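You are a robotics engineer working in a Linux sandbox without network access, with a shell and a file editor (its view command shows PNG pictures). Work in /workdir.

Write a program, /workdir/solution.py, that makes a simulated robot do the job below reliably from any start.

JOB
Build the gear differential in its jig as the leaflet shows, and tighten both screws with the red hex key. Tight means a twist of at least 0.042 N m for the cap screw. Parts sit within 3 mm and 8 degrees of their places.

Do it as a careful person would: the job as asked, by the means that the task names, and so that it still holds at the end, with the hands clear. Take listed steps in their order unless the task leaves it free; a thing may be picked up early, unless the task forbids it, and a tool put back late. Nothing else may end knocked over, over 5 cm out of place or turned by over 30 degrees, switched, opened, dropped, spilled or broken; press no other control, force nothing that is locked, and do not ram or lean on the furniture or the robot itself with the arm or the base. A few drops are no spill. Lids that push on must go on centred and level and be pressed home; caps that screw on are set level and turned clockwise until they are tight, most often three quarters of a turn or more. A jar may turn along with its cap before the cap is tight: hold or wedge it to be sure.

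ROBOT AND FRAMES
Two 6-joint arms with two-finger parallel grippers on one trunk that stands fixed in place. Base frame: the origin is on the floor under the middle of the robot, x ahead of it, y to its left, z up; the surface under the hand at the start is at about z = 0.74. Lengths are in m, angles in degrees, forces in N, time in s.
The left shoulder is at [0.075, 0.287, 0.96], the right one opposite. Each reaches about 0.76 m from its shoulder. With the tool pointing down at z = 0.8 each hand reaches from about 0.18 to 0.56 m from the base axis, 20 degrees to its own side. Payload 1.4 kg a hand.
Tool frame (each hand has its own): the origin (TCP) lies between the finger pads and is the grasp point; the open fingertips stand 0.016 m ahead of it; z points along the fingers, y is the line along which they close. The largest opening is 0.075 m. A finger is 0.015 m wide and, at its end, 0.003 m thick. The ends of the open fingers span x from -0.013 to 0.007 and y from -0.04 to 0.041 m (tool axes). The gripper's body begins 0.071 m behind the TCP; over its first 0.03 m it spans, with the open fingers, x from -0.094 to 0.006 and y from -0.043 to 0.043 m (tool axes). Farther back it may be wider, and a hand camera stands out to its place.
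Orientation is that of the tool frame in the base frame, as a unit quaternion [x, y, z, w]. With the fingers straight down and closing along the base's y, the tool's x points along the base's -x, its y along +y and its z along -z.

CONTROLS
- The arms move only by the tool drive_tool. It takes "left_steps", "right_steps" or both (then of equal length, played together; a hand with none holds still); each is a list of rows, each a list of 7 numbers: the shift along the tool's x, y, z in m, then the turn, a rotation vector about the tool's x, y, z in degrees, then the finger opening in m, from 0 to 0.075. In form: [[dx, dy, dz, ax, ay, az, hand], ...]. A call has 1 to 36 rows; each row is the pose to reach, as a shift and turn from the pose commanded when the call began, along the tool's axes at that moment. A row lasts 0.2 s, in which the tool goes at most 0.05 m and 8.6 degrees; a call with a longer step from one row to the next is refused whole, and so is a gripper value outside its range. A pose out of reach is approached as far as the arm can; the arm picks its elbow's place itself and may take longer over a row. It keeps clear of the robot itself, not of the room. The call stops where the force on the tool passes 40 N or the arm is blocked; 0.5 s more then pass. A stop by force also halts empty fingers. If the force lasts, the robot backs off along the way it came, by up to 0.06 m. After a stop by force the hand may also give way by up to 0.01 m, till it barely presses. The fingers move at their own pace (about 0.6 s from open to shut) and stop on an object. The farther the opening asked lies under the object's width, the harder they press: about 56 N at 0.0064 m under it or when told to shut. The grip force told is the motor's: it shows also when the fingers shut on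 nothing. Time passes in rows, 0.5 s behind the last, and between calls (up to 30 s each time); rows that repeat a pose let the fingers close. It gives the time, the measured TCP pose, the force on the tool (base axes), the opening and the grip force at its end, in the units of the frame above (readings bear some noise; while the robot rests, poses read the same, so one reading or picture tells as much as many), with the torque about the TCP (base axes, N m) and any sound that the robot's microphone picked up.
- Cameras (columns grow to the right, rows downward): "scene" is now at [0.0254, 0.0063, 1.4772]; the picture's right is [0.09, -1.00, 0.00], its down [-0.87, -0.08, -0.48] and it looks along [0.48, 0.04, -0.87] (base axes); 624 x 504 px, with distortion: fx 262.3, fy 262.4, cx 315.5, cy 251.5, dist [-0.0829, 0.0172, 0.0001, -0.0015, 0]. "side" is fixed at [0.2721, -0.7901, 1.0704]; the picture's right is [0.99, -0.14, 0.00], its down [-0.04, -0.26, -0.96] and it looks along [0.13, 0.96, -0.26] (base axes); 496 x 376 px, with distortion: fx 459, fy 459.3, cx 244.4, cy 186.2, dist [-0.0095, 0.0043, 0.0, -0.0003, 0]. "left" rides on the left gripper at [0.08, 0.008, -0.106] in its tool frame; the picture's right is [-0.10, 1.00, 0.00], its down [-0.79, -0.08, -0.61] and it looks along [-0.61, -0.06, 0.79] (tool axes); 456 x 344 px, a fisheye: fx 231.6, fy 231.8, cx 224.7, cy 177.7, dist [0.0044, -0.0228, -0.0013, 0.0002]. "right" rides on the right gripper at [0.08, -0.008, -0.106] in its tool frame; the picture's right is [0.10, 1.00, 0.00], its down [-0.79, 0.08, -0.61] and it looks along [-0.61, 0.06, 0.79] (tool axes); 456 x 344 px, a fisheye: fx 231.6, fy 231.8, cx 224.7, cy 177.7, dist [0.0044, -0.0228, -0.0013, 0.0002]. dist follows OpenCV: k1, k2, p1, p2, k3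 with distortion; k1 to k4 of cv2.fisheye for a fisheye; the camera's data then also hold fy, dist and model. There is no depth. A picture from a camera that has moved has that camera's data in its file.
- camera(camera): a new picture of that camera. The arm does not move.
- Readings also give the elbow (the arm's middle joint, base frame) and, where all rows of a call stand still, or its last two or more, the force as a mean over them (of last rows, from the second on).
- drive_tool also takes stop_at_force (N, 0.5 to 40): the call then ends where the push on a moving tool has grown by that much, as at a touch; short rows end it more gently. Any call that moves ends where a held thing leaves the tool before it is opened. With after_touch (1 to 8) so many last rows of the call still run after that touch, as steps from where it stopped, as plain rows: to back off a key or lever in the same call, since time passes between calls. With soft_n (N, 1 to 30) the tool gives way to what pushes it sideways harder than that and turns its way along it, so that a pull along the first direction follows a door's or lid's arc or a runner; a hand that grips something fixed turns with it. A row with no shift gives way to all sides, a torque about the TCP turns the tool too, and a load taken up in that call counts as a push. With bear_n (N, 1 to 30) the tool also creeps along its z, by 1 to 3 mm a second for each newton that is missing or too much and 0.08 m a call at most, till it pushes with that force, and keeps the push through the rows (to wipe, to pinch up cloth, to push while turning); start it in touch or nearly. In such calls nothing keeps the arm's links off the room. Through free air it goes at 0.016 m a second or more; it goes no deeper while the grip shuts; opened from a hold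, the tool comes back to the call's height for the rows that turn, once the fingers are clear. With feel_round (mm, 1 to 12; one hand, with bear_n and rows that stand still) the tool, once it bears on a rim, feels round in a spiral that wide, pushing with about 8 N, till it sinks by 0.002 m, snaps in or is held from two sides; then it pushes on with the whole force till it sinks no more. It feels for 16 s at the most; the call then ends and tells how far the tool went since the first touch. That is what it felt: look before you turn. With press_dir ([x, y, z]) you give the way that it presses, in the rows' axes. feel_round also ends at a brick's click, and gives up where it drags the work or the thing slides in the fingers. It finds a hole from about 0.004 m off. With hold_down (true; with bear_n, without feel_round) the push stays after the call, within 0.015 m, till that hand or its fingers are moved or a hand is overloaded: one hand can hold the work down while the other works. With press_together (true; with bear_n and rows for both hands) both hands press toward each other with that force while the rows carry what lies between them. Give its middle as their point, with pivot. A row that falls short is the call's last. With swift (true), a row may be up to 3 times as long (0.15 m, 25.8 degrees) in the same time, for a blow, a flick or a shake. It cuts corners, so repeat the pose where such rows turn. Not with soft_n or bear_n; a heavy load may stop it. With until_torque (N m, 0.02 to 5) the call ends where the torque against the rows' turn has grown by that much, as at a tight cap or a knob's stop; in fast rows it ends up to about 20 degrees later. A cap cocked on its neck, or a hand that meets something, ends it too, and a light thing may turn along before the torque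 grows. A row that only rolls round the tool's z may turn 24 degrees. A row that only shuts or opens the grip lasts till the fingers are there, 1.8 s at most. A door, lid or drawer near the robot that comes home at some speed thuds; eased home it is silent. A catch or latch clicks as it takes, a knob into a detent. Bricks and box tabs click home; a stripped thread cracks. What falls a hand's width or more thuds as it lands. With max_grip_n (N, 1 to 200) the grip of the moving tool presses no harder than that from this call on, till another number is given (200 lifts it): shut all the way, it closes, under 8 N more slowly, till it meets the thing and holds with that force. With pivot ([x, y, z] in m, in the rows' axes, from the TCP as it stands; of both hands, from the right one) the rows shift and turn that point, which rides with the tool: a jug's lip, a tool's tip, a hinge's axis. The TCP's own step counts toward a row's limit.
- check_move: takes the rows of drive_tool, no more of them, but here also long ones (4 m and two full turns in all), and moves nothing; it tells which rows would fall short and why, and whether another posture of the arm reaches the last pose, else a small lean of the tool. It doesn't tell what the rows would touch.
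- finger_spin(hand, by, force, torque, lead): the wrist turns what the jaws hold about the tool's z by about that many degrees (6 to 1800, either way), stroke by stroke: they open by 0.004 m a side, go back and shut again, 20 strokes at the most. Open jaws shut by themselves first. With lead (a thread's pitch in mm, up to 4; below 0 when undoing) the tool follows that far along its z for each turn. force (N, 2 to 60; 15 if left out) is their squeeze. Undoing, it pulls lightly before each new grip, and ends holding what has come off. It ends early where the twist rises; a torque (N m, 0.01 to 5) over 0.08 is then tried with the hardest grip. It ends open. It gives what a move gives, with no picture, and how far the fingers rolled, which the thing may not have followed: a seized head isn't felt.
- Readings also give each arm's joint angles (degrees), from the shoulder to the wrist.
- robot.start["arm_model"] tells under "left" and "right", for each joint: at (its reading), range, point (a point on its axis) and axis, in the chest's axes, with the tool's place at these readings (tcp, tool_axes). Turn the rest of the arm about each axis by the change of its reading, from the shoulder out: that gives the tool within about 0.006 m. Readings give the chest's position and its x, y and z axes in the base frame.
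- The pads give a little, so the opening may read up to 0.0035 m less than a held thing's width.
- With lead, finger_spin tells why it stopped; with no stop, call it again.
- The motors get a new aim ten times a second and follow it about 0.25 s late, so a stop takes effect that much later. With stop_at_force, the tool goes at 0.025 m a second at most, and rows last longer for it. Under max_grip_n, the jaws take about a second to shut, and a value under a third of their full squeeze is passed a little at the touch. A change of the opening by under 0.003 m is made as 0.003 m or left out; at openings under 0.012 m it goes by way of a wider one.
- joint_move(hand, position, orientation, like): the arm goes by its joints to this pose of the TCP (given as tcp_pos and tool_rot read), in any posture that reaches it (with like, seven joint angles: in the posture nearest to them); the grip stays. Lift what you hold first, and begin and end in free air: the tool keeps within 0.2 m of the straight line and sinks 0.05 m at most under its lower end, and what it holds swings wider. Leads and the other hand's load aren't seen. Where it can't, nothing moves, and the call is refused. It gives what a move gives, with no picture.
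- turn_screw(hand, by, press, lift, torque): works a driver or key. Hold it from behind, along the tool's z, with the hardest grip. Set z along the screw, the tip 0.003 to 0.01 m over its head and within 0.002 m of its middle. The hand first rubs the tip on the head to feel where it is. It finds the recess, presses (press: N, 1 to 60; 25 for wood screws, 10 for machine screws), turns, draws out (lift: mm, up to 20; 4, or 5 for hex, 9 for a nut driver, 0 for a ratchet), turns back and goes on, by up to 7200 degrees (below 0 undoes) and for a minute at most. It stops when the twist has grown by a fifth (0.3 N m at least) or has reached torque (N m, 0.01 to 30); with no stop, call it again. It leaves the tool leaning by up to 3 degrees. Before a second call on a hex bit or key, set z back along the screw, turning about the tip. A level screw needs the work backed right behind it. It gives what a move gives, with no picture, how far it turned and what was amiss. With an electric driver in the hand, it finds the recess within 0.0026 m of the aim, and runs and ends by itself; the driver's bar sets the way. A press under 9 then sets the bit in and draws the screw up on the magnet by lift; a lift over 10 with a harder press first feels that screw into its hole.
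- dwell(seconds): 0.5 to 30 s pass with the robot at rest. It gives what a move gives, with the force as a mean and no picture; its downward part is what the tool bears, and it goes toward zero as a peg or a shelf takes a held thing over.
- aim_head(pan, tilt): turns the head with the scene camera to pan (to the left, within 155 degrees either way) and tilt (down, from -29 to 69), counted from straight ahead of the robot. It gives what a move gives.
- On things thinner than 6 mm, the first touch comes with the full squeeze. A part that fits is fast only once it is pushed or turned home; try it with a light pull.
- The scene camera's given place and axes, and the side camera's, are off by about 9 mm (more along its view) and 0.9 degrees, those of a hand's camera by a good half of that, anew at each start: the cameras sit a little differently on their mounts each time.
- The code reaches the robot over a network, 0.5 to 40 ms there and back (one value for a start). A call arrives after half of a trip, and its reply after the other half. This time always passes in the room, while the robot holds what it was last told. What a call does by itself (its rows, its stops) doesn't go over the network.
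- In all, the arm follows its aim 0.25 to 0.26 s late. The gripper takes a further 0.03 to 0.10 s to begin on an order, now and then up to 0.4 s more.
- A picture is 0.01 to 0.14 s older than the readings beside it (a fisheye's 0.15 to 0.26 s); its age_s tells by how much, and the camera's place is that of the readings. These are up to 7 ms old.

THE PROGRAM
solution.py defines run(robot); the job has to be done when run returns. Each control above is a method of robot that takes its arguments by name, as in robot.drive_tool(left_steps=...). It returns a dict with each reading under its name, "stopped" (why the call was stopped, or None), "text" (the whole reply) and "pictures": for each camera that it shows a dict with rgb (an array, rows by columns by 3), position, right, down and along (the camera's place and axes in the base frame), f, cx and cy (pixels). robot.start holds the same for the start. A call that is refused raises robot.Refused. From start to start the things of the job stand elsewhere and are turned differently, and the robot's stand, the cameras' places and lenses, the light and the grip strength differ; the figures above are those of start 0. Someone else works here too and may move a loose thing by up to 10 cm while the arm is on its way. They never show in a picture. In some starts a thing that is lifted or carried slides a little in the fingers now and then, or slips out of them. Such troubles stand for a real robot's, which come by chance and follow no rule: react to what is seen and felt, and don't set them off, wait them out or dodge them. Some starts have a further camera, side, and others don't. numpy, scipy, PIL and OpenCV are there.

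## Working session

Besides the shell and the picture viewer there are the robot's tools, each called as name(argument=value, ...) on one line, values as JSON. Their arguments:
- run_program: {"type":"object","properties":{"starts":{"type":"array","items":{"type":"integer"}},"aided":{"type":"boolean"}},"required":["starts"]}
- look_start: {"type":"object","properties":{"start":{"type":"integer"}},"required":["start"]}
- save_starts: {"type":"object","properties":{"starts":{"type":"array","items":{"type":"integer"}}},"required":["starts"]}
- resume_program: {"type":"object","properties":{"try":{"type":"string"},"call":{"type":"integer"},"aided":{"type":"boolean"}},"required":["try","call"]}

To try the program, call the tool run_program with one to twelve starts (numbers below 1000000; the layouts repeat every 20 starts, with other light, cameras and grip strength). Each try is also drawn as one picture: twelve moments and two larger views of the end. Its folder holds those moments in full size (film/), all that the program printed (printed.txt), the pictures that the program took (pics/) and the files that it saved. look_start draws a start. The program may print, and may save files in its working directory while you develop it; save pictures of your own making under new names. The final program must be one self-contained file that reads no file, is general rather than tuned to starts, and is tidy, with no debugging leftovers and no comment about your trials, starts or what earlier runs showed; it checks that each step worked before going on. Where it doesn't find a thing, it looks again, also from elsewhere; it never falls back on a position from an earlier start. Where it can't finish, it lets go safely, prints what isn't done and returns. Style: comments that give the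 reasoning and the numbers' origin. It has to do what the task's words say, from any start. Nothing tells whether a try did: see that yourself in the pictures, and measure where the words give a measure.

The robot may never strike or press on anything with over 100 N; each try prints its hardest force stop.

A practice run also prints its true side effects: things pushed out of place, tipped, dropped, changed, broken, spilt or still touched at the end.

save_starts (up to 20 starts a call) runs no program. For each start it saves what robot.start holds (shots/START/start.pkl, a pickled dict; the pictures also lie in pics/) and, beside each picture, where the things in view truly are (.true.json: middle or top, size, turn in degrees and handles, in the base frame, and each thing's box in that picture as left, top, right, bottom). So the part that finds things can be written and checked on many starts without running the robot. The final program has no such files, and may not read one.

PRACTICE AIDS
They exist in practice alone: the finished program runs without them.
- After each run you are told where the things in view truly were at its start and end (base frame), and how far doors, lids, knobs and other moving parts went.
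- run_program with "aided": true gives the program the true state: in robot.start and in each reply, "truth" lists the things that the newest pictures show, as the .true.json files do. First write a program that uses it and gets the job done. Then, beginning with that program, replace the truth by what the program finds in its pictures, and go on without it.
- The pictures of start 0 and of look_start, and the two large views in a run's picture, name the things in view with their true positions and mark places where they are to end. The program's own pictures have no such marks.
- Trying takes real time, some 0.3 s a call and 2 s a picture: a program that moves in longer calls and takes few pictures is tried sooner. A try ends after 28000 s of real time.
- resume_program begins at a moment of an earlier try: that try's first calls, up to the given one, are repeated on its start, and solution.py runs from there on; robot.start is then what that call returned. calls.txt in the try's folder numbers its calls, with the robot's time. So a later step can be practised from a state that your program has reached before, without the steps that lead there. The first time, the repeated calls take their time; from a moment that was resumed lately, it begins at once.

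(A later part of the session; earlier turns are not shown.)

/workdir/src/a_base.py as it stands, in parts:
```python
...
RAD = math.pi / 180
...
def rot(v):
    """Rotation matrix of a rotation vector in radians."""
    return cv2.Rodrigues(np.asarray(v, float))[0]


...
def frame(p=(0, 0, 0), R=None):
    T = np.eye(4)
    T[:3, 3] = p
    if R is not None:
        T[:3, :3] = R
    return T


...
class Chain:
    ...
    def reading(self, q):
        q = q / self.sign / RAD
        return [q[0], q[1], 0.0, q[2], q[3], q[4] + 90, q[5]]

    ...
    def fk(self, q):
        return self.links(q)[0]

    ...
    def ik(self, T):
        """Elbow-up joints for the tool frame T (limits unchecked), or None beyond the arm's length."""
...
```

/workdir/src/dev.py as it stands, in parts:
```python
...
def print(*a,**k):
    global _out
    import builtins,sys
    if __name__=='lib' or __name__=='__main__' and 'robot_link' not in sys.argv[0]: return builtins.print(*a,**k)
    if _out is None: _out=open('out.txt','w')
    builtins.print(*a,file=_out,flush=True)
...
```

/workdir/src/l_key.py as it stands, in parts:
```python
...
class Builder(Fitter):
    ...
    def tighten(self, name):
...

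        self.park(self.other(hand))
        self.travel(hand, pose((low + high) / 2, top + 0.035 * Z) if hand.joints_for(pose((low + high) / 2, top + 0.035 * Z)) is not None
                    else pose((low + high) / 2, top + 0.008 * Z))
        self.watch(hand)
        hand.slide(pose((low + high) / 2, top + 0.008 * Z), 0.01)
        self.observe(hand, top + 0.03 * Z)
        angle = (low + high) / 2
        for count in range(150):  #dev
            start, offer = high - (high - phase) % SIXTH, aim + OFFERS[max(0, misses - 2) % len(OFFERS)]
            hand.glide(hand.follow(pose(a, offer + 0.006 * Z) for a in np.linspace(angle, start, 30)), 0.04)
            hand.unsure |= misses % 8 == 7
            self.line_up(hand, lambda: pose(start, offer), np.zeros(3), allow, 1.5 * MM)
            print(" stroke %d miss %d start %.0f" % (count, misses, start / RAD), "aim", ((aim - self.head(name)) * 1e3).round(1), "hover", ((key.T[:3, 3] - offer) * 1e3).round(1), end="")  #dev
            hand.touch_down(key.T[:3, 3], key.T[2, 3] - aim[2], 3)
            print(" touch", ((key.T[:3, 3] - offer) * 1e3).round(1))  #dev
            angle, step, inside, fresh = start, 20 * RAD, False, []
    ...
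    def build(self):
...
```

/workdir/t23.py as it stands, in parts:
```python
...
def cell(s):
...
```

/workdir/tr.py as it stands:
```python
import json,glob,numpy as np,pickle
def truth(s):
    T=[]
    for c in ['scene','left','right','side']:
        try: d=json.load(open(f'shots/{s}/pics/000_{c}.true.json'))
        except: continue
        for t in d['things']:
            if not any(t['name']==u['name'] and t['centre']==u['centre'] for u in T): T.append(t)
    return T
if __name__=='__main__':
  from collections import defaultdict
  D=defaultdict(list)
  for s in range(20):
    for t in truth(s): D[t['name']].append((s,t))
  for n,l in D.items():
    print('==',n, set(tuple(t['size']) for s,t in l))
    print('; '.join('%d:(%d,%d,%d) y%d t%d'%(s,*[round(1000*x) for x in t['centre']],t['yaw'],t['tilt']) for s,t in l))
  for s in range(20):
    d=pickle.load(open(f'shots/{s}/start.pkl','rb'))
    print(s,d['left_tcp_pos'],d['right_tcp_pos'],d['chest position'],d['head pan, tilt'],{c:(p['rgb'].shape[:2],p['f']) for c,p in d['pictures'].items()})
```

```bash
cd /workdir && cat src/g_cell.py src/i_stock.py
```

```text
# ---------------------------------------------------------------------------- the work place

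KIND = {"jig": "jig", "gear board": "gear board", "flange board": "flange board", "case": "case", "lower sun": "sun",
        "cross": "cross", "upper sun": "sun", "gasket": "gasket", "ring": "ring", "first screw": "screw",
        "second screw": "screw", "key": "key", "bearing": "bearing", "cup": "cup"}
MARKS = ("jig", "gear board", "flange board")
FIRM = 0.42  # share of its edges that a thing must show for a picture to be steadied by it
LIMB = 0.045  # half the thickness of an arm's links


def pointing(p, roll=0.0, pitch=0.0, side=0.0):
    """A tool frame at p with the fingers down, rolled about the vertical, then leaned (degrees)."""
    return frame(p, rz(roll * RAD) @ rx(side * RAD) @ ry((180 - pitch) * RAD))


def bearing(hand, point):
    """The direction of a point from an arm's shoulder, in degrees."""
    return math.atan2(*(point - hand.chain.base)[1::-1]) / RAD


def apart(a, b, far=0.04):
    """The gap between two things; gaps over `far` are given as `far`."""
    if norm(a.centre() - b.centre()) > a.shape.radius + b.shape.radius + far:
        return far
    for one, other in ((a, b), (b, a)):
        pts = apply(inv(other.T) @ one.T, one.shape.skin)
        pts = pts[((pts > other.shape.lo - far) & (pts < other.shape.hi + far)).all(1)]
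        if len(pts):
            far = min(far, other.shape.distance(pts).min())
    return far


def mean(scores):
    return sum(scores.values()) / max(1, len(scores))


def lowest(thing):
    return (thing.shape.skin @ thing.T[2, :3]).min() + thing.T[2, 3]


class Cell:
    """Both hands in their surroundings: looking, and getting about without touching anything."""

    def __init__(self, robot):
        self.robot, self.rng, self.walls = robot, np.random.default_rng(0), []
        self.left, self.right = self.hands = Hand(robot, "left"), Hand(robot, "right")
        self.world = self.left.world = self.right.world = World(self.hands, KIND)
        self.things = self.world.things
        self.firm = list(MARKS)  # things whose places can be trusted to steady a picture

    def other(self, hand):
        return self.left if hand is self.right else self.right

    def picture(self, hand):
        view = View(self.robot.camera(camera=hand.name)["pictures"][hand.name])
        view.T = hand.tool() @ hand.eye()
        # The gripper's rails hide all below a third of a focal length; the lens's circle ends at 0.98.
        y, x = np.indices(view.free.shape)
        view.free[(y > view.c[1] + 0.3 * view.f[1]) | (np.hypot(x - view.c[0], y - view.c[1]) > 0.96 * view.f[0])] = 0
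        view.balance()
        return view

    def steady(self, hand, view, firm):
        """Finds a picture's camera by firm things. Returns the share of its edges that each visible one shows."""
        view.T, scores = hand.tool() @ hand.eye(), {}
        if self.world.orient(hand, view, firm):
            for thing in firm:
                self.world.last = None  #dev
                scores[thing.name] = self.world.measure(hand, view, thing, FIRM)
                view.last[thing.name] = self.world.last  #dev
        return {name: score for name, score in scores.items() if score is not None}

    def look(self, hand, *wanted):
        """Takes a picture, finds its camera by the firm things, then measures the wanted ones. Returns the view."""
        view, world = self.picture(hand), self.world
        eye = world.slot[hand.name].start + 12
        if world.P.diagonal()[eye:eye + 3].max() > (0.6 * MM) ** 2 and not world.held(hand):
            world.measure(hand, view, hand.body()[0], 0.4)
        away = {self.things[name]: norm(self.things[name].centre() - view.T[:3, 3]) for name in self.firm}
        firm = [t for t in away if t not in wanted and (t.name in MARKS or away[t] < 0.26)]
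        firm.sort(key=lambda t: away[t] / math.sqrt(t.shape.radius))
        view.last = {}  #dev
        before, scores = world.state(), self.steady(hand, view, firm)
        # A poor match may mean that the arm is farther off than was thought, so it gets a wider search.
        if mean(scores) < 0.55:
            first = world.state()
            world.restore(before)
            world.shake(hand)
            wider = self.steady(hand, view, firm)
            print("   relocate", scores and round(mean(scores), 2), round(mean(wider), 2))  #dev
            if mean(wider) > max(FIRM, mean(scores) + 0.1):
                scores = wider
            else:
                world.restore(first)
        view.scores, view.steady = scores, max(scores.values(), default=0) >= FIRM
        # The boards lie loose, so one that fails to match where the jig does may have been pushed.
        for board in (t for t in firm if scores.get(t.name, 1) < 0.25 and t.name in MARKS and scores.get("jig", 0) > 0.55):
            before = world.state()
            world.loosen(board, spread([10, 10, 0], [0, 0, 5]))
            if (world.measure(hand, view, board, 0.6) or 0) < 0.6:
                world.restore(before)
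            else: print("   BOARD MOVED", board.name, world.last[0] * SC)  #dev
        for thing in wanted:
            world.last = None  #dev
            scores[thing.name] = world.measure(hand, view, thing, 0.28 if view.steady else 0.5)
            view.last[thing.name] = world.last  #dev
        view.T, view.own, view.cache = hand.tool() @ hand.eye(), world.scene(hand)[len(self.things):], {}
        dev_look(self, hand, view, wanted)  #dev
        return view

    def limbs(self, hand, q):
        pts = hand.chain.links(q + hand.bend(q, hand.fix))[1]
        pts[0] = pts[0] - 0.16 * Z  # the shoulder stands on a post
        return np.concatenate([np.linspace(pts[i], pts[i + 1], n) for i, n in ((0, 4), (1, 6), (2, 6), (3, 2))])

    def room(self, hand, q, fingers=None, load=None, skip=(), far=0.04):
        """The least gap between the arm at the joints q, with `load` (a thing and its grip), and all else."""
        T, other = hand.tool(q), self.other(hand)
        own = hand.body(T, fingers) + ([load[0].at(T @ load[1])] if load else [])
        rest = [t for t in self.things.values() if t.name not in skip and t.name != own[-1].name] + self.walls
        if "flange board" in self.things and "key" not in self.things:
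            rest.append(Thing("key", KEY_ROOM, self.things["flange board"].T))
        limbs = self.limbs(hand, q)
        far = min([far] + [lowest(t) - TABLE for t in own] + [t.distance(limbs).min() - LIMB for t in self.walls]
                  + [t.distance(limbs[:7]).min() - LIMB for t in own])
        if other.name not in skip:
            theirs, body = self.limbs(other, other.q), other.body()
            # The robot refuses to come near itself, so the arms keep a further 15 mm apart.
            far = min([far + 0.015, norm(limbs[:, None] - theirs, axis=2).min() - 2 * LIMB]
                      + [t.distance(limbs).min() - LIMB for t in body] + [t.distance(theirs).min() - LIMB for t in own]
                      + [apart(a, b, far + 0.015) for a in own for b in body]) - 0.015
        for a in own:
            for b in rest:
                far = apart(a, b, far)
        return far

    def load(self, hand):
        thing = self.world.held(hand)
        return thing and (thing, self.world.grips[thing.name][1])

    def raised(self, hand, q, height):
        """Joints for the pose at q lifted by `height`, drawn in toward the shoulder as far as the reach needs."""
        T = hand.tool(q)
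        inward = unit((hand.chain.base - T[:3, 3]) * [1, 1, 0])
        tries = (hand.joints_for(lifted(T, height * (Z + k * inward)), 1.5 * RAD) for k in (0, 0.25, 0.5, 1))
        return next((found for found in tries if found is not None), None)

    def route(self, hand, goal):
        """A joint path to the joints `goal` that keeps 25 mm from everything, or as much as its ends allow.

        It also keeps 60 mm over the table, above any part that is not where it was last seen.
        """
        load = self.load(hand)
        fingers = None if load else finger_shape(max(hand.opening, hand.jaws))
        ends = [min(0.025, self.room(hand, q, fingers, load)) for q in (hand.q, goal)]
        places = [hand.tool(q)[:3, 3] for q in (hand.q, goal)]
        ceiling = TABLE + 0.06 + max(0.016, places[0][2] - lowest(load[0]) if load else 0)

        def spare(corners, least):
            worst, path = 1.0, []
            for a, b in zip(corners, corners[1:]):
                path += list(np.linspace(a, b, 2 + int(np.abs(b - a) @ [1, 1, 1, 0.6, 0.6, 0.4] / (3 * RAD)))[1:])
            for i in self.rng.permutation(len(path)):
                p = hand.tool(path[i])[:3, 3]
                need = min([0.025] + [end - 0.003 + 0.25 * norm(p - place) for end, place in zip(ends, places)])
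                height = min([ceiling] + [place[2] - 0.003 + 0.5 * norm((p - place)[:2]) for place in places])
                worst = min(worst, self.room(hand, path[i], fingers, load, far=0.026) - need, (p[2] - height) / 3)
                if worst < least:
                    break
            return worst, path

        best = -1.0, None
        heights = [(0, 0), (0.04, 0), (0, 0.04), (0.04, 0.04), (0.08, 0.04), (0.04, 0.08), (0.09, 0.09), (0.14, 0.14)]
        for i, (up, down) in enumerate(heights + list(self.rng.uniform(0, 0.14, (40, 2)))):
            corners = [hand.q, self.raised(hand, hand.q, up), self.raised(hand, goal, down), goal]
            if i >= len(heights):
                corners.insert(2, hand.joints_for(pointing(self.rng.uniform([0.2, -0.15, 0.92], [0.42, 0.15, 1.05])
                                                           + hand.chain.base[1] * Y, self.rng.uniform(-60, 60))))
            best = max(best, spare([q for q in corners if q is not None], best[0]), key=lambda found: found[0])
            if best[0] >= 0:
                break
        if best[0] < 0: print("route", hand.name, i, round(best[0] * 1e3, 1), np.round(ends, 3))  #dev
        if best[0] < -0.012:
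            raise Trouble(f"the {hand.name} arm has no free way")
        return best[1]

    def travel(self, hand, goal):
        """Takes the hand through free air to the true pose `goal`."""
        if not hand.exact:
            hand.resync()
        hand.glide(self.route(hand, hand.follow([goal])[0]), 0.03 if self.world.held(hand) else 0.04)

    def park(self, hand):
        place = pointing([0.25, math.copysign(0.42, hand.chain.base[1]), 0.98])
        if norm(hand.tool()[:3, 3] - place[:3, 3]) > 0.04:
            self.travel(hand, place)

    def behold(self, hand, point, course, slope, distance, *wanted):
        """Looks at `point` from about that distance, along a ray of about that course and slope from the vertical.

        The point comes to lie 22 degrees above the picture's middle, clear of the fingers. Returns the view in a
        list, which is empty if there is no such view or its camera's place stays unknown.
        """
        eye = hand.eye()
        ray = eye[:3, :3] @ unit([0, -0.4, 1])
        changes = itertools.product(range(-120, 121, 20), range(-30, 31, 10), (0, 0.025, 0.05), (0, -20, 20))
        blocks = [t for t in [*self.things.values(), *self.other(hand).body()] if t.distance(point) > 0.025]
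        for turn, lean, farther, side in sorted(changes, key=lambda c: norm(np.array(c) / [40, 15, 0.03, 15])):
            T = pointing(point, course + turn, slope + lean - 15, side) @ frame(-eye[:3, 3] - ray * (distance + farther))
            q, camera = hand.joints_for(T, 6 * RAD), apply(T, eye[:3, 3])
            if (q is not None and self.room(hand, q, SHAPES["open"], self.load(hand), far=0.025) >= 0.025
                    and trace(blocks, camera, unit(point - camera)[None])[0][0] > distance + farther - 0.03):
                hand.jaws = hand.jaws if self.world.held(hand) else 0.075
                self.travel(hand, T)
                view = self.look(hand, *wanted)
                return [view] * view.steady
        return []


# ---------------------------------------------------------------------------- keeping track of the parts

# Where each hand looks round its board, mirrored for the right one: offset (m), course, slope, distance.
SURVEY = ((0, -0.07, -10, 15, 0.27), (0.09, -0.05, -45, 25, 0.23), (-0.09, -0.05, -80, 15, 0.23),
          (-0.08, 0.09, 20, 5, 0.23), (0.07, 0.09, 50, 25, 0.23))
WIDER = ((0, -0.17, -60, 20, 0.22), (0.13, -0.17, -30, 25, 0.22), (-0.11, -0.14, -110, 15, 0.22), (0.14, 0.04, 0, 25, 0.2),
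         (0, 0.16, 70, 20, 0.22), (-0.12, 0.05, 80, 10, 0.2), (0, 0, 40, 20, 0.2))
PRESENT = 0.2  # share of its edges that a part shows at its place; where it is not, less than 0.11 seem to show


class Stock(Cell):
    """Finds the fixtures and the parts, and finds parts again that have been moved or dropped."""

    def __init__(self, robot):
        super().__init__(robot)
        self.table, self.last_seen, self.sightings = None, {}, {}

    def find_furniture(self):
        for hand in self.hands:
            self.park(hand)
        for pan, tilt in ((0, 60), (0, 52), (15, 66), (-15, 56)):
            self.left.call("aim_head", pan=pan, tilt=tilt)
            self.left.call("dwell", seconds=0.6)
            view = View(self.robot.camera(camera="scene")["pictures"]["scene"])
            view.balance()
            try:
                level(view, furniture(view)[1][1:])
                self.table, (jig, *boards), self.walls = furniture(view)
                break
            except Trouble as trouble:
                print(trouble)
        else:
            raise Trouble("the jig and the boards were not found")
        self.world.put(jig, spread(0.001, 0.001))
        for board in boards:
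            self.world.put(board, spread([4, 4, 0.1], [0.02, 0.02, 2]))
        # The jig sets the frame, so the head camera's error, some 12 mm and a degree, is now the arms'.
        common = np.zeros((len(self.world.P), 6))
        for hand in self.hands:
            start = self.world.slot[hand.name].start + 6
            common[start:start + 6] = np.block([[np.eye(3), np.cross(np.eye(3), hand.chain.base - jig.centre()).T],
                                                [np.zeros((3, 3)), np.eye(3)]])
        self.world.P += common @ spread([12, 12, 0], [0, 0, 1.5]) @ common.T

    def survey(self, stations):
        """Views over the table with both hands."""
        views = []
        for hand, side in ((self.left, 1), (self.right, -1)):
            board = max(MARKS[1:], key=lambda name: side * self.things[name].T[1, 3])
            self.park(self.other(hand))
            for x, y, course, slope, distance in stations:
                point = self.things[board].T[:3, 3] + [x, side * y, 0.008]
                views += self.behold(hand, point, side * course, slope, distance)
        self.park(self.right)
        # The first pictures were taken while the boards' places were still vague.
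        for view in views:
            before = view.T
            locate_camera(view, [self.things[name] for name in MARKS], self.walls, spread(2, 0.5))
            view.own, view.cache = [t.at(view.T @ inv(before) @ t.T) for t in view.own], {}
        return views

    def seek(self, names, views, *area):
        """Enters those of the named parts that the views show. Returns the merit of each that was found."""
        others = self.walls + [t for t in self.things.values() if t.name not in MARKS + tuple(names)]
        finder, merits = Finder(views, [self.things[name] for name in MARKS], others, self.table, *area), {}
        for kind in LOOKS:
            wanted = [name for name in KIND if name in names and KIND[name] == kind]
            found = finder.find(kind, len(wanted)) if wanted else []
            # Of the two suns, the one that is more head up goes in first.
            for name, (merit, thing, cov) in zip(wanted, sorted(found, key=lambda fit: -fit[1].T[2, 2])):
                name = wanted[-1] if kind == "sun" and thing.T[2, 2] < -0.5 and wanted[-1] not in merits and len(found) == 1 else name
                self.world.put(Thing(name, thing.shape, thing.T), cov + spread(0.5, 0.7))
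                merits[name], self.last_seen[name], self.sightings[name] = merit, thing.centre(), views
                dev_thing(self, name, "found %.2f" % merit)  #dev
        for view in views:
            view.cache = {}
        return merits

    def take_stock(self):
        self.find_furniture()
        views = []
        for stations in (SURVEY, WIDER):
            views += self.survey(stations)
            self.seek([name for name in KIND if name not in self.things], views)
            if len(self.things) == len(KIND):
                break

    def look_round(self, point, turns, slope, distance, *wanted):
        """Views of a point with the nearer hand, from bearings turned by `turns` from the arm's own."""
        hand = min(self.hands, key=lambda h: norm(h.chain.base - point))
        self.park(self.other(hand))
        return sum((self.behold(hand, point, bearing(hand, point) + turn, slope, distance, *wanted) for turn in turns), [])

    def hunt(self, name):
        """Looks for a part that is not at its place: nearby first, then all over the table."""
        self.world.forget(name)
        if name in self.last_seen:
            point = np.r_[self.last_seen[name][:2], TABLE + 0.01]
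            views = self.look_round(point, (70, 25, -25, -70), 12, 0.25)
            if self.seek([name], views, point, 0.16).get(name, 0) > 0.6:
                return
            self.world.forget(name)
        views = []
        for stations in (SURVEY, WIDER):
            views += self.survey(stations)
            if self.seek([name], views):
                return
        raise Trouble(f"the {name} was not found")

    def study(self, name):
        """Finds a loose part's exact pose in close views."""
        for _ in range(3):
            if name not in self.things:
                self.hunt(name)
            thing = self.things[name]
            point = thing.centre()
            views = self.look_round(point, (-55, 55, 0), 25, 0.18, thing)
            score = max([view.scores.get(name) or 0 for view in views], default=0)
            if score > PRESENT:
                older = [view for view in self.sightings.get(name, ()) if view.usable(view.project(point))]
                views += sorted(older, key=lambda view: norm(view.T[:3, 3] - point))[:2]
            # The search by silhouette knows only parts that lie low, not those on the assembly.
            if lowest(thing) < TABLE + 0.024 and self.seek([name], views, point, 0.018) or score > 2 * PRESENT:
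                return self.things[name]
            self.world.forget(name)
        raise Trouble(f"the {name} can't be made out")
```

```bash
cd /workdir && cat t24.py lib.py && cat src/e_world.py && ls runs | tail -12 && ls runs/031_start52 | head -30
```

```text
from t23 import *
s=int(sys.argv[1]);c=cell(s);name=sys.argv[2]
for n in FITS:
    if n==name: break
    c.world.put(Thing(n,SHAPES[KIND[n]],c.seat(n)),spread(1,1));c.done.append(n)
th=c.things[name];fit=FITS[name];hold=HOLDS[name];print(c.left.chain.l,c.left.chain.tip,(th.centre()*1e3).round(),th.T[:3,2],c.things['jig'].T[:2,3])
seats=[lifted(c.seat(name,f),fit.drop) for f in range(fit.folds)];rise=c.headroom(name)-fit.drop
shut,loose,wide,eased=(finger_shape(w) for w in(hold.width,hold.width+.003,max(.014,hold.width+.009),hold.eased))
def why(hand,T,f,above):
    q=hand.joints_for(T,5*RAD)
    if q is None: return 'k'
    if hand.joints_for(above,4*RAD) is None: return 'u'
    for b,ch in zip(hand.body(T,f),'fpl'):
        if lowest(b)-TABLE<.0003: return ch.upper()
        if any(apart(b,t,.002)<.0003 for t in c.things.values() if t.name!=name): return ch
    if c.room(hand,q,f,None,(name,'left','right'),far=.002)<.0003: return 'w'
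    return '.'
for hand in c.hands:
  for lean in range(-80,81,10):
    o=[]
    for turn in range(0,360,hold.step):
        T=th.T@next(hold.grips(turn,lean))[0]
        if T[2,2]>-.4 or abs(T[2,1])>.62 or (hold.step<90 and name!='first screw' and abs(T[2,1])>.15) or name=='first screw' and turn%45: continue
        a=b=''
        for grip,cost in hold.grips(turn,lean):
            T=th.T@grip;f,p,_=hand.body(T,loose)
            a+='s' if apart(f,th,.002)<.0001 or apart(p,th,.005)<.004 else why(hand,T,wide,backed(T,.045))
            r=[why(hand,S@grip,eased,lifted(S@grip,rise)) for S in seats[::1+len(seats)//13]];b+='.' if '.' in r else max(r,key=lambda x:x not in 'ku')
        if set(a)!={'k'}: o.append('%d:%s/%s'%(turn,a,b))
    if o: print(hand.name[0],lean,*o)
import glob,os,sys,pickle
for _f in sorted(glob.glob('/workdir/src/[a-z]_*.py'))+['/workdir/src/dev.py']: exec(compile(open(_f).read(),_f,'exec'))
from mont import mont
def overlay(v,things,others=(),k=2,box=None,gamma=1):
    im=v.rgb[:,:,::-1].copy()
    if gamma!=1: im=((im/255.)**gamma*255).astype(np.uint8)
    x0,y0,x1,y1=box if box is not None else (0,0,im.shape[1],im.shape[0])
    M=np.array([[k,0,-k*x0+(k-1)/2],[0,k,-k*y0+(k-1)/2]],float)
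    im=cv2.warpAffine(im,M,(int((x1-x0)*k),int((y1-y0)*k)),flags=cv2.INTER_CUBIC)
    for t in things:
        e=Edges(v,t,list(others)+list(things),most=3000)
        for p,n in zip(e.px@M[:,:2].T+M[:,2],e.n):
            d=np.array([n[1],-n[0]])*0.8
            cv2.line(im,tuple(np.int32((p-d)*16)),tuple(np.int32((p+d)*16)),(255,0,255),1,cv2.LINE_AA,4)
    return im
def around(v,p,r):
    c=v.project(np.array(p,float));w=r/norm(p-v.T[:3,3])*v.f[0];return (c[0]-w,c[1]-w,c[0]+w,c[1]+w)
def crop(v,things,p,r,size=300,others=(),gamma=1):
    b=around(v,p,r);return cv2.resize(overlay(v,things,others,size/(b[2]-b[0]),b,gamma),(size,size))


# ---------------------------------------------------------------------------- where things truly are

class Arm:
    """One arm's readings, and the corrections that turn them into true places.

    The corrections are joint offsets (0-5), the shoulder's place (6-11), the camera's seat (12-17), sag under
    the arm's weight (18-21) and a slack (22-27) for the rest, which holds near the present pose only.
    """

    SLACK = np.r_[[0.8 * MM] * 3, [0.15 * RAD] * 3]
    DOUBT = np.r_[[2.5 * RAD] * 6, [10 * MM] * 3, [0.3 * RAD] * 3, 4 * MM, 3 * MM, 6 * MM, [0.35 * RAD] * 3,
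                  [0.8 * RAD] * 4, SLACK]

    def __init__(self, start, name):
        self.name, self.chain, self.fix = name, Chain(start, name), np.zeros(len(self.DOUBT))
        self.fix[18:22] = np.array([0.4, 0, 0.4, 1.0]) * RAD  # the usual sag of a level link
        self.opening = self.fingers = None
        self.read(start)
        self.seat = inv(self.chain.fk(self.q)) @ View(start["pictures"][name]).told

    def read(self, reply):
        told = frame(reply[self.name + "_tcp_pos"], Rotation.from_quat(reply[self.name + "_tool_rot"]).as_matrix())
        joints = self.chain.joints(reply[self.name + "_joint angles"])
        # The joint readings are rounded to 0.1 degree, 0.7 mm at the tool; the tool's place is read more finely.
        J, weight = self.chain.jacobian(joints), np.diag([1e4] * 3 + [5e2] * 3)
        self.q = joints + np.linalg.lstsq(np.r_[weight @ J, 2e3 * np.eye(6)],
                                          np.r_[weight @ gap(told, self.chain.fk(joints)), np.zeros(6)], rcond=None)[0]
        self.force = np.array(reply[self.name + "_ft_force"])
        self.torque = np.array(reply[self.name + "_wrist_torque"])  #dev
        opening = reply[self.name + "_opening"]
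        if self.opening is None or abs(opening - self.opening) > 0.15 * MM:
            self.opening, self.fingers = opening, finger_shape(opening)

    def bend(self, q, fix):
        fore, pitch = math.sin(q[1] + q[2] - self.chain.crank), q[1] + q[2] + q[3]
        return fix[:6] + [0, fix[18] * math.sin(q[1]) + fix[19] * fore, fix[20] * fore,
                          fix[21] * math.sin(pitch), 0.7 * fix[21] * math.sin(q[4]) * math.cos(pitch), 0]

    def stand(self, fix):
        return nudge(frame(self.chain.base), fix[6:12]) @ frame(-self.chain.base)

    def tool(self, q=None, fix=None):
        q, fix = self.q if q is None else q, self.fix if fix is None else fix
        return nudge(self.stand(fix) @ self.chain.fk(q + self.bend(q, fix)), fix[22:])

    def eye(self, fix=None):
        """The camera in the tool's frame."""
        return self.seat @ nudge(np.eye(4), (self.fix if fix is None else fix)[12:18])

    def joints_for(self, T, margin=3 * RAD):
        """The readings at which the tool is truly at T; None if they are not well within the arm's range."""
        q = self.chain.ik(inv(self.stand(self.fix)) @ nudge(T, -self.fix[22:]))
        if q is None:
            return None
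        q = q - self.bend(q - self.bend(q, self.fix), self.fix)
        # Near the stretched elbow small steps of the tool need large ones of the joints.
        fine = (q > self.chain.lo + margin).all() and (q < self.chain.hi - margin).all() and q[2] > self.chain.crank + 4 * margin
        return q if fine else None

    def leverage(self, about, camera=False):
        """How each correction shifts (at the point `about`) and turns what rides on the tool or on the camera."""
        def pose(fix):
            return self.tool(fix=fix) @ self.eye(fix) if camera else self.tool(fix=fix)
        T = pose(self.fix)
        steps = np.array([pose(self.fix + 1e-6 * e) for e in np.eye(len(self.fix))]) @ inv(T) - np.eye(4)
        return np.r_[(steps[:, :3] @ np.r_[about, 1]).T, steps[:, (2, 0, 1), (1, 2, 0)].T] / 1e-6

    def body(self, T=None, fingers=None):
        T = self.tool() if T is None else T
        return [Thing(self.name + " fingers", fingers or self.fingers, T), Thing(self.name + " palm", PALM, T),
                Thing(self.name + " lens", LENS, T @ self.seat)]


class World:
    """The arms' corrections and the things' places, estimated together by a Kalman filter.

    The jig defines the frame. Every picture measures things against its camera, so what counts for a fit, the
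    place of one thing against another, is known far better than the readings alone would tell.
    """

    def __init__(self, arms, names):
        self.arms, self.things, self.grips, self.slot = arms, {}, {}, {}
        n = 0
        for name, size in [(a.name, len(a.fix)) for a in arms] + [(name, 6) for name in names]:
            self.slot[name], n = slice(n, n + size), n + size
        self.P = np.zeros((n, n))
        for arm in arms:
            self.P[self.slot[arm.name], self.slot[arm.name]] = np.diag(arm.DOUBT ** 2)

    def put(self, thing, cov, arm=None):
        """Starts a thing afresh at its present place, in `arm`'s fingers if given; `cov` is in the base's axes."""
        s, turn = self.slot[thing.name], np.kron(np.eye(2), thing.T[:3, :3])
        self.P[s], self.P[:, s] = 0, 0
        self.P[s, s] = turn.T @ cov @ turn
        self.things[thing.name] = thing
        self.grips.pop(thing.name, None)
        if arm:
            self.grips[thing.name] = arm, inv(arm.tool()) @ thing.T

    def loosen(self, thing, cov):
        s, turn = self.slot[thing.name], np.kron(np.eye(2), thing.T[:3, :3])
        self.P[s, s] += turn.T @ cov @ turn

    def forget(self, name):
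        self.things.pop(name, None)
        self.grips.pop(name, None)

    def held(self, arm):
        return next((self.things[name] for name, (a, _) in self.grips.items() if a is arm), None)

    def shake(self, arm):
        """Widens the doubt about an arm's joint offsets and slack, so that a picture can set them right again."""
        s = self.slot[arm.name]
        self.P[s, s] += np.diag(np.r_[[0.8 * RAD] * 6, np.zeros(16), [4 * MM] * 3, [RAD] * 3] ** 2)

    def state(self):
        return self.P.copy(), [arm.fix.copy() for arm in self.arms], [t.T for t in self.things.values()], dict(self.grips)

    def restore(self, state):
        self.P, fixes, places, self.grips = state
        for arm, fix in zip(self.arms, fixes):
            arm.fix = fix
        for thing, T in zip(self.things.values(), places):
            thing.T = T

    def read(self, reply):
        for arm in self.arms:
            before = arm.q
            arm.read(reply)
            way = np.abs(arm.q - before) @ [1, 1, 1, 0.6, 0.6, 0.3]
            # The slack is forgotten over some 25 degrees of joint travel, and play shows at the least movement.
            keep = math.exp(-way / (25 * RAD) - 0.02 * min(1, way / (0.7 * RAD)))
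            s = slice(self.slot[arm.name].stop - 6, self.slot[arm.name].stop)
            arm.fix[22:] *= keep
            self.P[s] *= keep
            self.P[:, s] *= keep
            self.P[s, s] += np.diag(arm.SLACK ** 2) * (1 - keep ** 2)
        self.carry()

    def carry(self):
        for name, (arm, grip) in self.grips.items():
            self.things[name].T = arm.tool() @ grip

    def correct(self, A, S, found, left):
        """Takes in that the quantity A x, of covariance S, was `found`, with the covariance `left`."""
        K = self.P @ A.T @ np.linalg.inv(S)
        self.P -= K @ (S - left) @ K.T
        x = K @ found
        for arm in self.arms:
            arm.fix += x[self.slot[arm.name]]
        for name, thing in self.things.items():
            mid = frame(thing.shape.mid)
            step = mid @ nudge(np.eye(4), x[self.slot[name]]) @ inv(mid)
            thing.T = thing.T @ step
            if name in self.grips:
                self.grips[name] = self.grips[name][0], self.grips[name][1] @ step
        self.carry()

    def leverage(self, thing, about):
        """How the state shifts (at the point `about`) and turns a thing."""
        A = np.zeros((6, len(self.P)))
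        if thing.name in self.slot:
            R = thing.T[:3, :3]
            A[:, self.slot[thing.name]] = np.block([[R, np.cross(R.T, about - thing.centre()).T], [0 * R, R]])
        arm = self.grips[thing.name][0] if thing.name in self.grips else next(
            (a for a in self.arms if thing.name == a.name + " fingers"), None)
        if arm:
            A[:, self.slot[arm.name]] = arm.leverage(about)
        return A

    def scene(self, arm):
        """Everything that `arm`'s camera can see or that can hide something from it."""
        return list(self.things.values()) + [t for a in self.arms for t in a.body()[:1 if a is arm else 3]]

    def orient(self, arm, view, marks):
        """Finds the camera roughly from all marks at once, while its place is too vague for any single one."""
        A = np.zeros((6, len(self.P)))
        A[:, self.slot[arm.name]] = arm.leverage(view.T[:3, 3], True)
        S = A @ self.P @ A.T
        if S[3:, 3:].trace() < (0.8 * RAD) ** 2:
            return True
        if locate_camera(view, marks, self.scene(arm), S)[0] < 0.4:
            return False
        noise = spread(3, 0.6)
        self.correct(A, S + noise, gap(view.T, arm.tool() @ arm.eye()), 0 * S)
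        return True

    def measure(self, arm, view, thing, need):
        """Fits one thing in a picture and takes that in if at least the share `need` of its edges shows.

        Returns that share, or None if too little of the thing can be seen from there to tell.
        """
        view.T, scene, centre = arm.tool() @ arm.eye(), self.scene(arm), thing.centre()
        ray = centre - view.T[:3, 3]
        if unit(ray) @ view.T[:3, 2] < 0.25:
            return None
        edges = Edges(view, thing, scene)
        if edges.clean.sum() < 10:
            return None
        A = self.leverage(thing, centre)
        A[:, self.slot[arm.name]] -= arm.leverage(centre, True)
        # Blur and glare move outlines by some tenths of a pixel: that mostly looks like another distance.
        pixel, size = norm(ray) / view.f[0], 2 * edges.px.std(0).max() + 3
        S = A @ self.P @ A.T + spread(0.12 * pixel / MM, 0.25 / size / RAD)
        S[:3, :3] += np.outer(ray, ray) * (0.3 / size) ** 2
        flow = edges.motion(centre)
        vague = math.sqrt(np.einsum("nij,jk,nik->", flow, S, flow) / len(flow))
        trial = thing.at(thing.T)
        score, left = fit_thing(trial, [view], scene, S, (None, 3, 2, 2) if vague > 2 else (3, 2))
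        mid = frame(thing.shape.mid)
        found = gap(trial.T @ mid, thing.T @ mid)
        self.last = found, vague, found @ np.linalg.solve(S, found)  #dev
        if score >= need:
            self.correct(A, S, found, left)
            view.T = arm.tool() @ arm.eye()
        return score
024_start1
025_start1
026_start1
027_start1
028_start1
029_start1
030_start1
031_start41
031_start42
031_start44
031_start47
031_start52
calls.txt
cp_case.pkl
cp_cross.pkl
cp_gasket.pkl
cp_lower_sun.pkl
cp_ring.pkl
cp_stock.pkl
cp_upper_sun.pkl
film
film.png
log.pkl
out.txt
pics
printed.txt
solution.py
v
```

```bash
cd /workdir && cat t23.py && cat src/c_models.py
```

```text
from ds import *
from lib import _tm
from tr import truth
class R:
    pass
def cell(s):
    r=R();r.start=pickle.load(open('shots/%d/start.pkl'%s,'rb'));c=Builder(r)
    for h in c.hands: h.q=h.joints_for(pointing([.25,math.copysign(.42,h.chain.base[1]),.98]))
    k=[i for i,x in enumerate(RUNS) if int(x[-2:])%20==s];T=truth(s)
    if k: T=dataset(RUNS[k[0]])[0]
    ns={v:k for k,v in TRUE_NAME.items()}
    for t in T:
        if 'leaflet' in t['name']: c.walls=[Thing('leaflet',Shape([Block("white", [(x, y, z) for z, front in ((0, -5), (280, 110)) for x, y in ((front, -220), (220, -220), (220, 220), (front, 220))])],20),frame([t['centre'][0]-.096,t['centre'][1],TABLE],rz((t['yaw']+90)*RAD)))]
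        for m in MARKS:
            if m in t['name']: c.world.put(Thing(m,SHAPES[m],frame([*t['centre'][:2],TABLE],rz((t['yaw']+90)*RAD))),spread(1,1))
    if k: al=dev_load('/tmp/found%d.pkl'%k[0])
    else: al=[Thing(ns[t['name']],SHAPES[ns[t['name']]],frame(t['centre'],rz(t['yaw']*RAD)@rx(t['tilt']*RAD))@frame(-SHAPES[ns[t['name']]].mid)) for t in T if t['name'] in ns]
    for th in sorted(al,key=lambda t:-t.T[2,2]):
        n=[n for n in KIND if KIND[n]==th.name and n not in c.things]
        if th.name=='sun' and th.T[2,2]<-.5: n=n[-1:]
        c.world.put(Thing(n[0],th.shape,th.T),spread(1,1))
    return c
if __name__=='__main__':
  for s in map(int,sys.argv[1:]):
    c=cell(s)
    if 'jig' not in c.things: continue
    o=[]
    for name,fit in FITS.items():
        t0=_tm.time()
        if name in c.things:
            th=c.things[name];seats=[lifted(c.seat(name,f),fit.drop) for f in range(fit.folds)]
            f=c.plan(th,c.placing(seats,c.headroom(name)-fit.drop))
            o.append('%s/%d '%(name[:7],math.acos(np.clip(th.T[2,2],-1,1))/RAD)+('NONE' if f is None else '%s%.1f L%d%s'%(f[1].name[0],f[0],round(math.acos(min(1,abs(f[2][2,2])))/RAD),'*'*int(norm(apply(inv(f[2]),HOLDS[name].point)-[0,0,.016-HOLDS[name].past])>1e-4)))+' %.0fs'%(_tm.time()-t0))
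        c.world.put(Thing(name,SHAPES[KIND[name]],c.seat(name)),spread(1,1));c.done.append(name)
    print(s,(c.things['jig'].T[:2,3]*1e3).round(),' | '.join(o),flush=True)


def plate():
    return [box("black", 0, 7.8, 179, 179), box("white", 7.8, 7.85, 179, 179)]


def tube(x, y, top, outer, inner=0):
    at = spot(x, y)
    return [Cone("grey", 7.8, top, outer, at=at)] + [Cone("black", 9, top, inner, at=at, cut=True)] * (inner > 0)


def bolt_circle(paint, z0, z1, r, angles, cut=True):
    return [Cone(paint, z0, z1, r, at=spot(PITCH / MM, 0, 0, a), cut=cut) for a in angles]


def planet(turn):
    at = frame(R=rz(turn * RAD) @ ry(90 * RAD))
    return [Cone("steel", 5, 24.5, 2, at=at), Cone("gold", 7.8, 13.9, 3.2, 7.2, at=at)]


# The kit's dimensions in mm, measured in close pictures. Each part's z is its axis, upward as it is built in;
# the jig and the boards have the base's axes when they stand square to the robot.
PITCH = 22.4 * MM  # radius of the circle of screw holes and dowels
KEY_TUBE = (55, -48)
SHAPES = {
    "jig": Shape([box("blue", 0, 15.2, 83, 118.8), box("grey", 15.2, 42.8, 42.9, 50.6),
                  box("shade", 15.2, 42.8, 20.2, 28.3, cut=True)], 2.5),
    "gear board": Shape(plate() + [box("grey", 7.8, 22.9, 31.3, 39.4, at=spot(-42.1, -42.1)),
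                                   box("shade", 7.9, 22.9, 20.4, 28.6, at=spot(-42.1, -42.1), cut=True)]
                        + tube(-55.2, 55, 38.6, 8.4, 4.5) + tube(42, -38, 19.4, 5.5) + tube(0, 25, 13, 3.6), 3),
    "flange board": Shape(plate() + tube(*KEY_TUBE, 43.4, 7.9, 2.2) + tube(-8.1, -22, 22.6, 4.75, 2.4)
                          + tube(-8.1, -66, 22.6, 4.75, 2.4)
                          + [Cone("dark", 7.8, 16.5, 21.4, at=spot(-45, 45)), Cone("grey", 16.5, 19.3, 15.6, at=spot(-45, 45)),
                             Cone("dark", 7.8, 16, 13.4, at=spot(-58, -25)), Cone("shade", 16, 19.1, 8.6, at=spot(-58, -25))], 3),
    "case": Shape([box("orange", 0, 14.5, 27.6, 19.6), Cone("orange", 14.5, 38.3, 27),
                   Cone("rust", 19.5, 38.3, 17.5, cut=True), Cone("hole", 0, 19.5, 4.4, cut=True)]
                  + [box("rust", 29.5, 38.3, 50.8, 5.2, at=spot(0, 0, 0, a), cut=True) for a in (45, 135)]
                  + bolt_circle("hole", 28, 38.3, 2.4, (0, 180)) + bolt_circle("steel", 38.3, 44, 1.75, (90, 270), False), 1.5),
    "sun": Shape([Cone("steel", 0, 1, 3, 4), Cone("steel", 1, 29.8, 4), Cone("grey", 29.8, 34.1, 14),
                  Cone("grey", 34.1, 38, 14, 7.2)], 1.2),
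    "cross": Shape([box("dark", -3.6, 3.6, 10, 10)] + sum((planet(a) for a in (0, 90, 180, 270)), []), 1.2),
    "gasket": Shape([Cone("green", 0, 1.5, 27.1), Cone("green", 0, 1.5, 17.3, cut=True)]
                    + bolt_circle("hole", 0, 1.5, 2.1, (0, 90, 180, 270)), 1.5),
    "ring": Shape([Cone("dark", 0, 7.2, 28.8), Cone("dark", 7.2, 9.9, 17, 12), Cone("grey", 9.9, 21, 9.7),
                   Cone("black", 0, 21, 4.4, cut=True)] + bolt_circle("black", 0, 7.2, 2.1, (0, 90, 180, 270)), 1.5),
    "bearing": Shape([Cone("steel", 0, 8, 15.9), Cone("cyan", 7.9, 8.02, 14.9), Cone("steel", 7.9, 8.04, 11.7),
                      Cone("shade", 0, 8.04, 10.5, cut=True)], 1.2),
    "cup": Shape([Cone("brass", 0, 22, 8), Cone("hole", 0, 22, 4.3, cut=True), box("hole", 13, 22, 17, 4.8, cut=True)], 1),
    "screw": Shape([Cone("black", 0, 14, 1.7), Cone("dark", 14, 18, 3.1)], 0.8),
    "key": Shape([Cone("steel", 0, 65, 1.75), Cone("red", 65, 78.4, 5.8), box("red", 78.4, 94, 54.5, 13.2)], 1.5),
}
# The key is the one part that stands high, so its room is kept clear until it has been found.
KEY_ROOM = Shape([Cone("red", 8, 104, 30, at=spot(*KEY_TUBE))], 6)
# A finger's cross-sections from its tip back: tool z, back edge (x), inner and outer face (y from the gap).
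FINGER = ((16, -6, 0, 2.7), (-10.3, -29.2, 0.8, 7.6), (-48.3, -62.8, 3.6, 23), (-54, -76, 3.8, 26.6))
FINGER_FRONT = 5.9


def finger_shape(opening, wider=None):
    """Both fingers at an opening, or all that they sweep from there to a wider one."""
    a, b = opening / MM / 2, (wider or opening) / MM / 2
    cuts = [[[(x, s * y, z) for x, y in ((FINGER_FRONT, a + inner), (FINGER_FRONT, b + outer), (back, b + outer), (back, a + inner))]
             for z, back, inner, outer in FINGER] for s in (1, -1)]
    return Shape([Block("finger", c[i] + c[i + 1]) for c in cuts for i in range(3)], 1.5)


# The rest of the hand, a little oversize: slide rails, wrist motors, and the camera on its stalk.
PALM = Shape([box("finger", -101, -54, 102, 128, at=spot(-44, 0)), Cone("finger", -205, -101, 40, at=spot(-44, 0)),
              box("finger", -140, -112, 110, 30, at=spot(30, 0))], 6)
LENS = Shape([box("finger", -34, 3, 50, 50)], 6)
SHAPES["open"] = finger_shape(0.075)
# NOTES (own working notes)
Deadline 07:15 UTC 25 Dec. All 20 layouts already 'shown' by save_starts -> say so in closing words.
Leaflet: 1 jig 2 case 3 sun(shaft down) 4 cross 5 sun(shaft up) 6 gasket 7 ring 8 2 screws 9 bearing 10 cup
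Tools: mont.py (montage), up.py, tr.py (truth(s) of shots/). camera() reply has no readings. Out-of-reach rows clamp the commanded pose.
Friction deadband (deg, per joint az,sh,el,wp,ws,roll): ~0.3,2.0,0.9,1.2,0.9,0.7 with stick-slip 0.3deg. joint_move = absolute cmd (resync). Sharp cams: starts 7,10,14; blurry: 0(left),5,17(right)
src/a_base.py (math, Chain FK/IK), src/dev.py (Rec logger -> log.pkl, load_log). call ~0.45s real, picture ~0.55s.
Pictures right after a move are STALE (arm still moving): need ~0.4-0.5 s extra hold/dwell. Link-vs-motor backlash only ~+-0.1deg. Pulses (1 row, amp 1.4-2x band, from centred cmd) give 0.1-0.5deg steps (slope ~0.45); azimuth needs static edge drive. Dither leaves 0.1-0.5deg.
```

```bash
cd /workdir && sed -i 's/        for count in range(150):  #dev/        for count in range(150):/' src/l_key.py && cat > t26.py <<'EOF'
# kinematic mock of the whole job, vision stubbed
import lib
from t23 import *
import types,builtins,traceback
G=lib.__dict__
class Mock:
    class Refused(Exception): pass
    def __init__(s,c):
        s.c=c;s.q={h.name:h.q.copy() for h in c.hands};s.cmd={h.name:h.chain.fk(h.q) for h in c.hands};s.op={h.name:.075 for h in c.hands};s.n=0;s.t=0;s.pics=0;s.truth={}
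    def reply(s):
        r={'stopped':None,'text':''};s.n+=1
        for h in s.c.hands:
            T=h.chain.fk(s.q[h.name]);n=h.name
            r.update({n+'_tcp_pos':T[:3,3],n+'_tool_rot':Rotation.from_matrix(T[:3,:3]).as_quat(),n+'_joint angles':h.chain.reading(s.q[n]),n+'_ft_force':[0,0,0],n+'_wrist_torque':[0,0,0],n+'_opening':s.op[n]})
        return r
    def go(s,h,T):
        q=h.chain.ik(T)
        if q is None: return False
        ok=(q>=h.chain.lo-1e-3).all() and (q<=h.chain.hi+1e-3).all()
        b=h.BAND*.85;s.q[h.name]=np.clip(s.q[h.name],q-b,q+b);return ok
    def joint_move(s,hand,position,like,orientation):
        s.cmd[hand]=frame(position,Rotation.from_quat(orientation).as_matrix());s.t+=1;return s.reply()
    def drive_tool(s,**k):
        ok=True
        for h in s.c.hands:
            rows=k.get(h.name+'_steps')
            if rows:
                assert len(rows)<=36
                for r in rows:
                    T=s.cmd[h.name]@frame(r[:3],rot(np.array(r[3:6])*RAD));ok&=s.go(h,T)
                s.cmd[h.name]=T;s.op[h.name]=rows[-1][6] or h.hold.width-.001;s.t+=.2*len(rows)+.5
        r=s.reply()
        if not ok: r['text']='out of reach'
        return r
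class V:
    steady=True;cache={}
    def __init__(s,c): s.scores={n:.6 for n in c.things}
def run1(s,verbose):
    c=cell(s);m=c.robot=c.left.robot=c.right.robot=Mock(c);c.table=np.array([[.1,-.6],[.8,-.6],[.8,.6],[.1,.6]])
    log=[]
    def look(hand,*w): m.pics+=1;return V(c)
    c.look=look;c.seek=lambda names,*a:{n:1 for n in names}
    c.world.measure=lambda *a:.6;G['slid']=lambda *a:None;G['fit_thing']=lambda t,v,sc,cov,*a:(.6,cov)
    V.usable=lambda *a:False;V.project=lambda *a:0
    def pr(*a,**k):
        t=' '.join(map(str,a))
        if verbose or t.startswith(('plan','sweep','route','glide')) or 'trying' in t or 'hover 1' in t: builtins.print(t[:200],flush=True)
        if t.startswith(' stroke'): G['TIGHT']=.8*RAD if int(t.split()[1])<4 else -9
    G['print']=pr;G['dev_thing']=lambda *a:None
    G['dev_mark']=lambda c,n:builtins.print('== %s calls %d pics %d t %.0f cpu %.0f'%(n,m.n,m.pics,m.t,_tm.process_time()),flush=True)
    try: c.build()
    except Exception: traceback.print_exc()
for s in sys.argv[1:]:
    builtins.print('#### layout',s);run1(int(s.rstrip('v')),s.endswith('v'))
EOF
grep -n "def within" -A8 src/h_find.py; (timeout 550 python3 t26.py 1 > /tmp/m1.txt 2>&1 &  timeout 550 python3 t26.py 2 > /tmp/m2.txt 2>&1; wait); cat /tmp/m1.txt /tmp/m2.txt
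```

```text
11:def within(polygon, xy, margin):
12-    """Whether points lie inside a convex polygon by at least the margin."""
13-    inward = unit(np.roll(polygon, 1, 0) - polygon)[:, ::-1] * [1, -1]
14-    inward *= np.sign((polygon.mean(0) - polygon[0]) @ inward[0])
15-    return np.all([(xy - p) @ n > margin for p, n in zip(polygon, inward)], 0)
16-
17-
18-def furniture(view):
19-    """From a picture of the whole table: its outline, the jig and boards, and the leaflet as an obstacle."""
#### layout 1
plan case left 0.11 [-45.  23. 127.  30.   0.   9.] [-44.  47.  77.  55.   0.   1.] 0.07 lean 0 [ 0. -0.  8.] to [355.  20. 768.] tilt 0
Traceback (most recent call last):
  File "/workdir/t26.py", line 51, in run1
    try: c.build()
         ~~~~~~~^^
  File "/workdir/src/l_key.py", line 175, in build
    dev_mark(self, title)  #dev
    ~~~~~~~~^^^^^^^^^^^^^
  File "/workdir/t26.py", line 50, in <lambda>
    G['dev_mark']=lambda c,n:builtins.print('== %s calls %d pics %d t %.0f cpu %.0f'%(n,m.n,m.pics,m.t,_tm.process_time()),flush=True)
                                                                                                       ^^^
NameError: name '_tm' is not defined
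#### layout 2
plan case left 0.22 [-14.  10. 147.  23.   0.  59.] [-47.  56.  61.  63.  -0. -17.] 0.07 lean 0 [0. 0. 8.] to [355. -30. 768.] tilt 0
route left 47 -0.9 [0.025 0.017]
Traceback (most recent call last):
  File "/workdir/t26.py", line 51, in run1
    try: c.build()
         ~~~~~~~^^
  File "/workdir/src/l_key.py", line 175, in build
    dev_mark(self, title)  #dev
    ~~~~~~~~^^^^^^^^^^^^^
  File "/workdir/t26.py", line 50, in <lambda>
    G['dev_mark']=lambda c,n:builtins.print('== %s calls %d pics %d t %.0f cpu %.0f'%(n,m.n,m.pics,m.t,_tm.process_time()),flush=True)
                                                                                                       ^^^
NameError: name '_tm' is not defined
```

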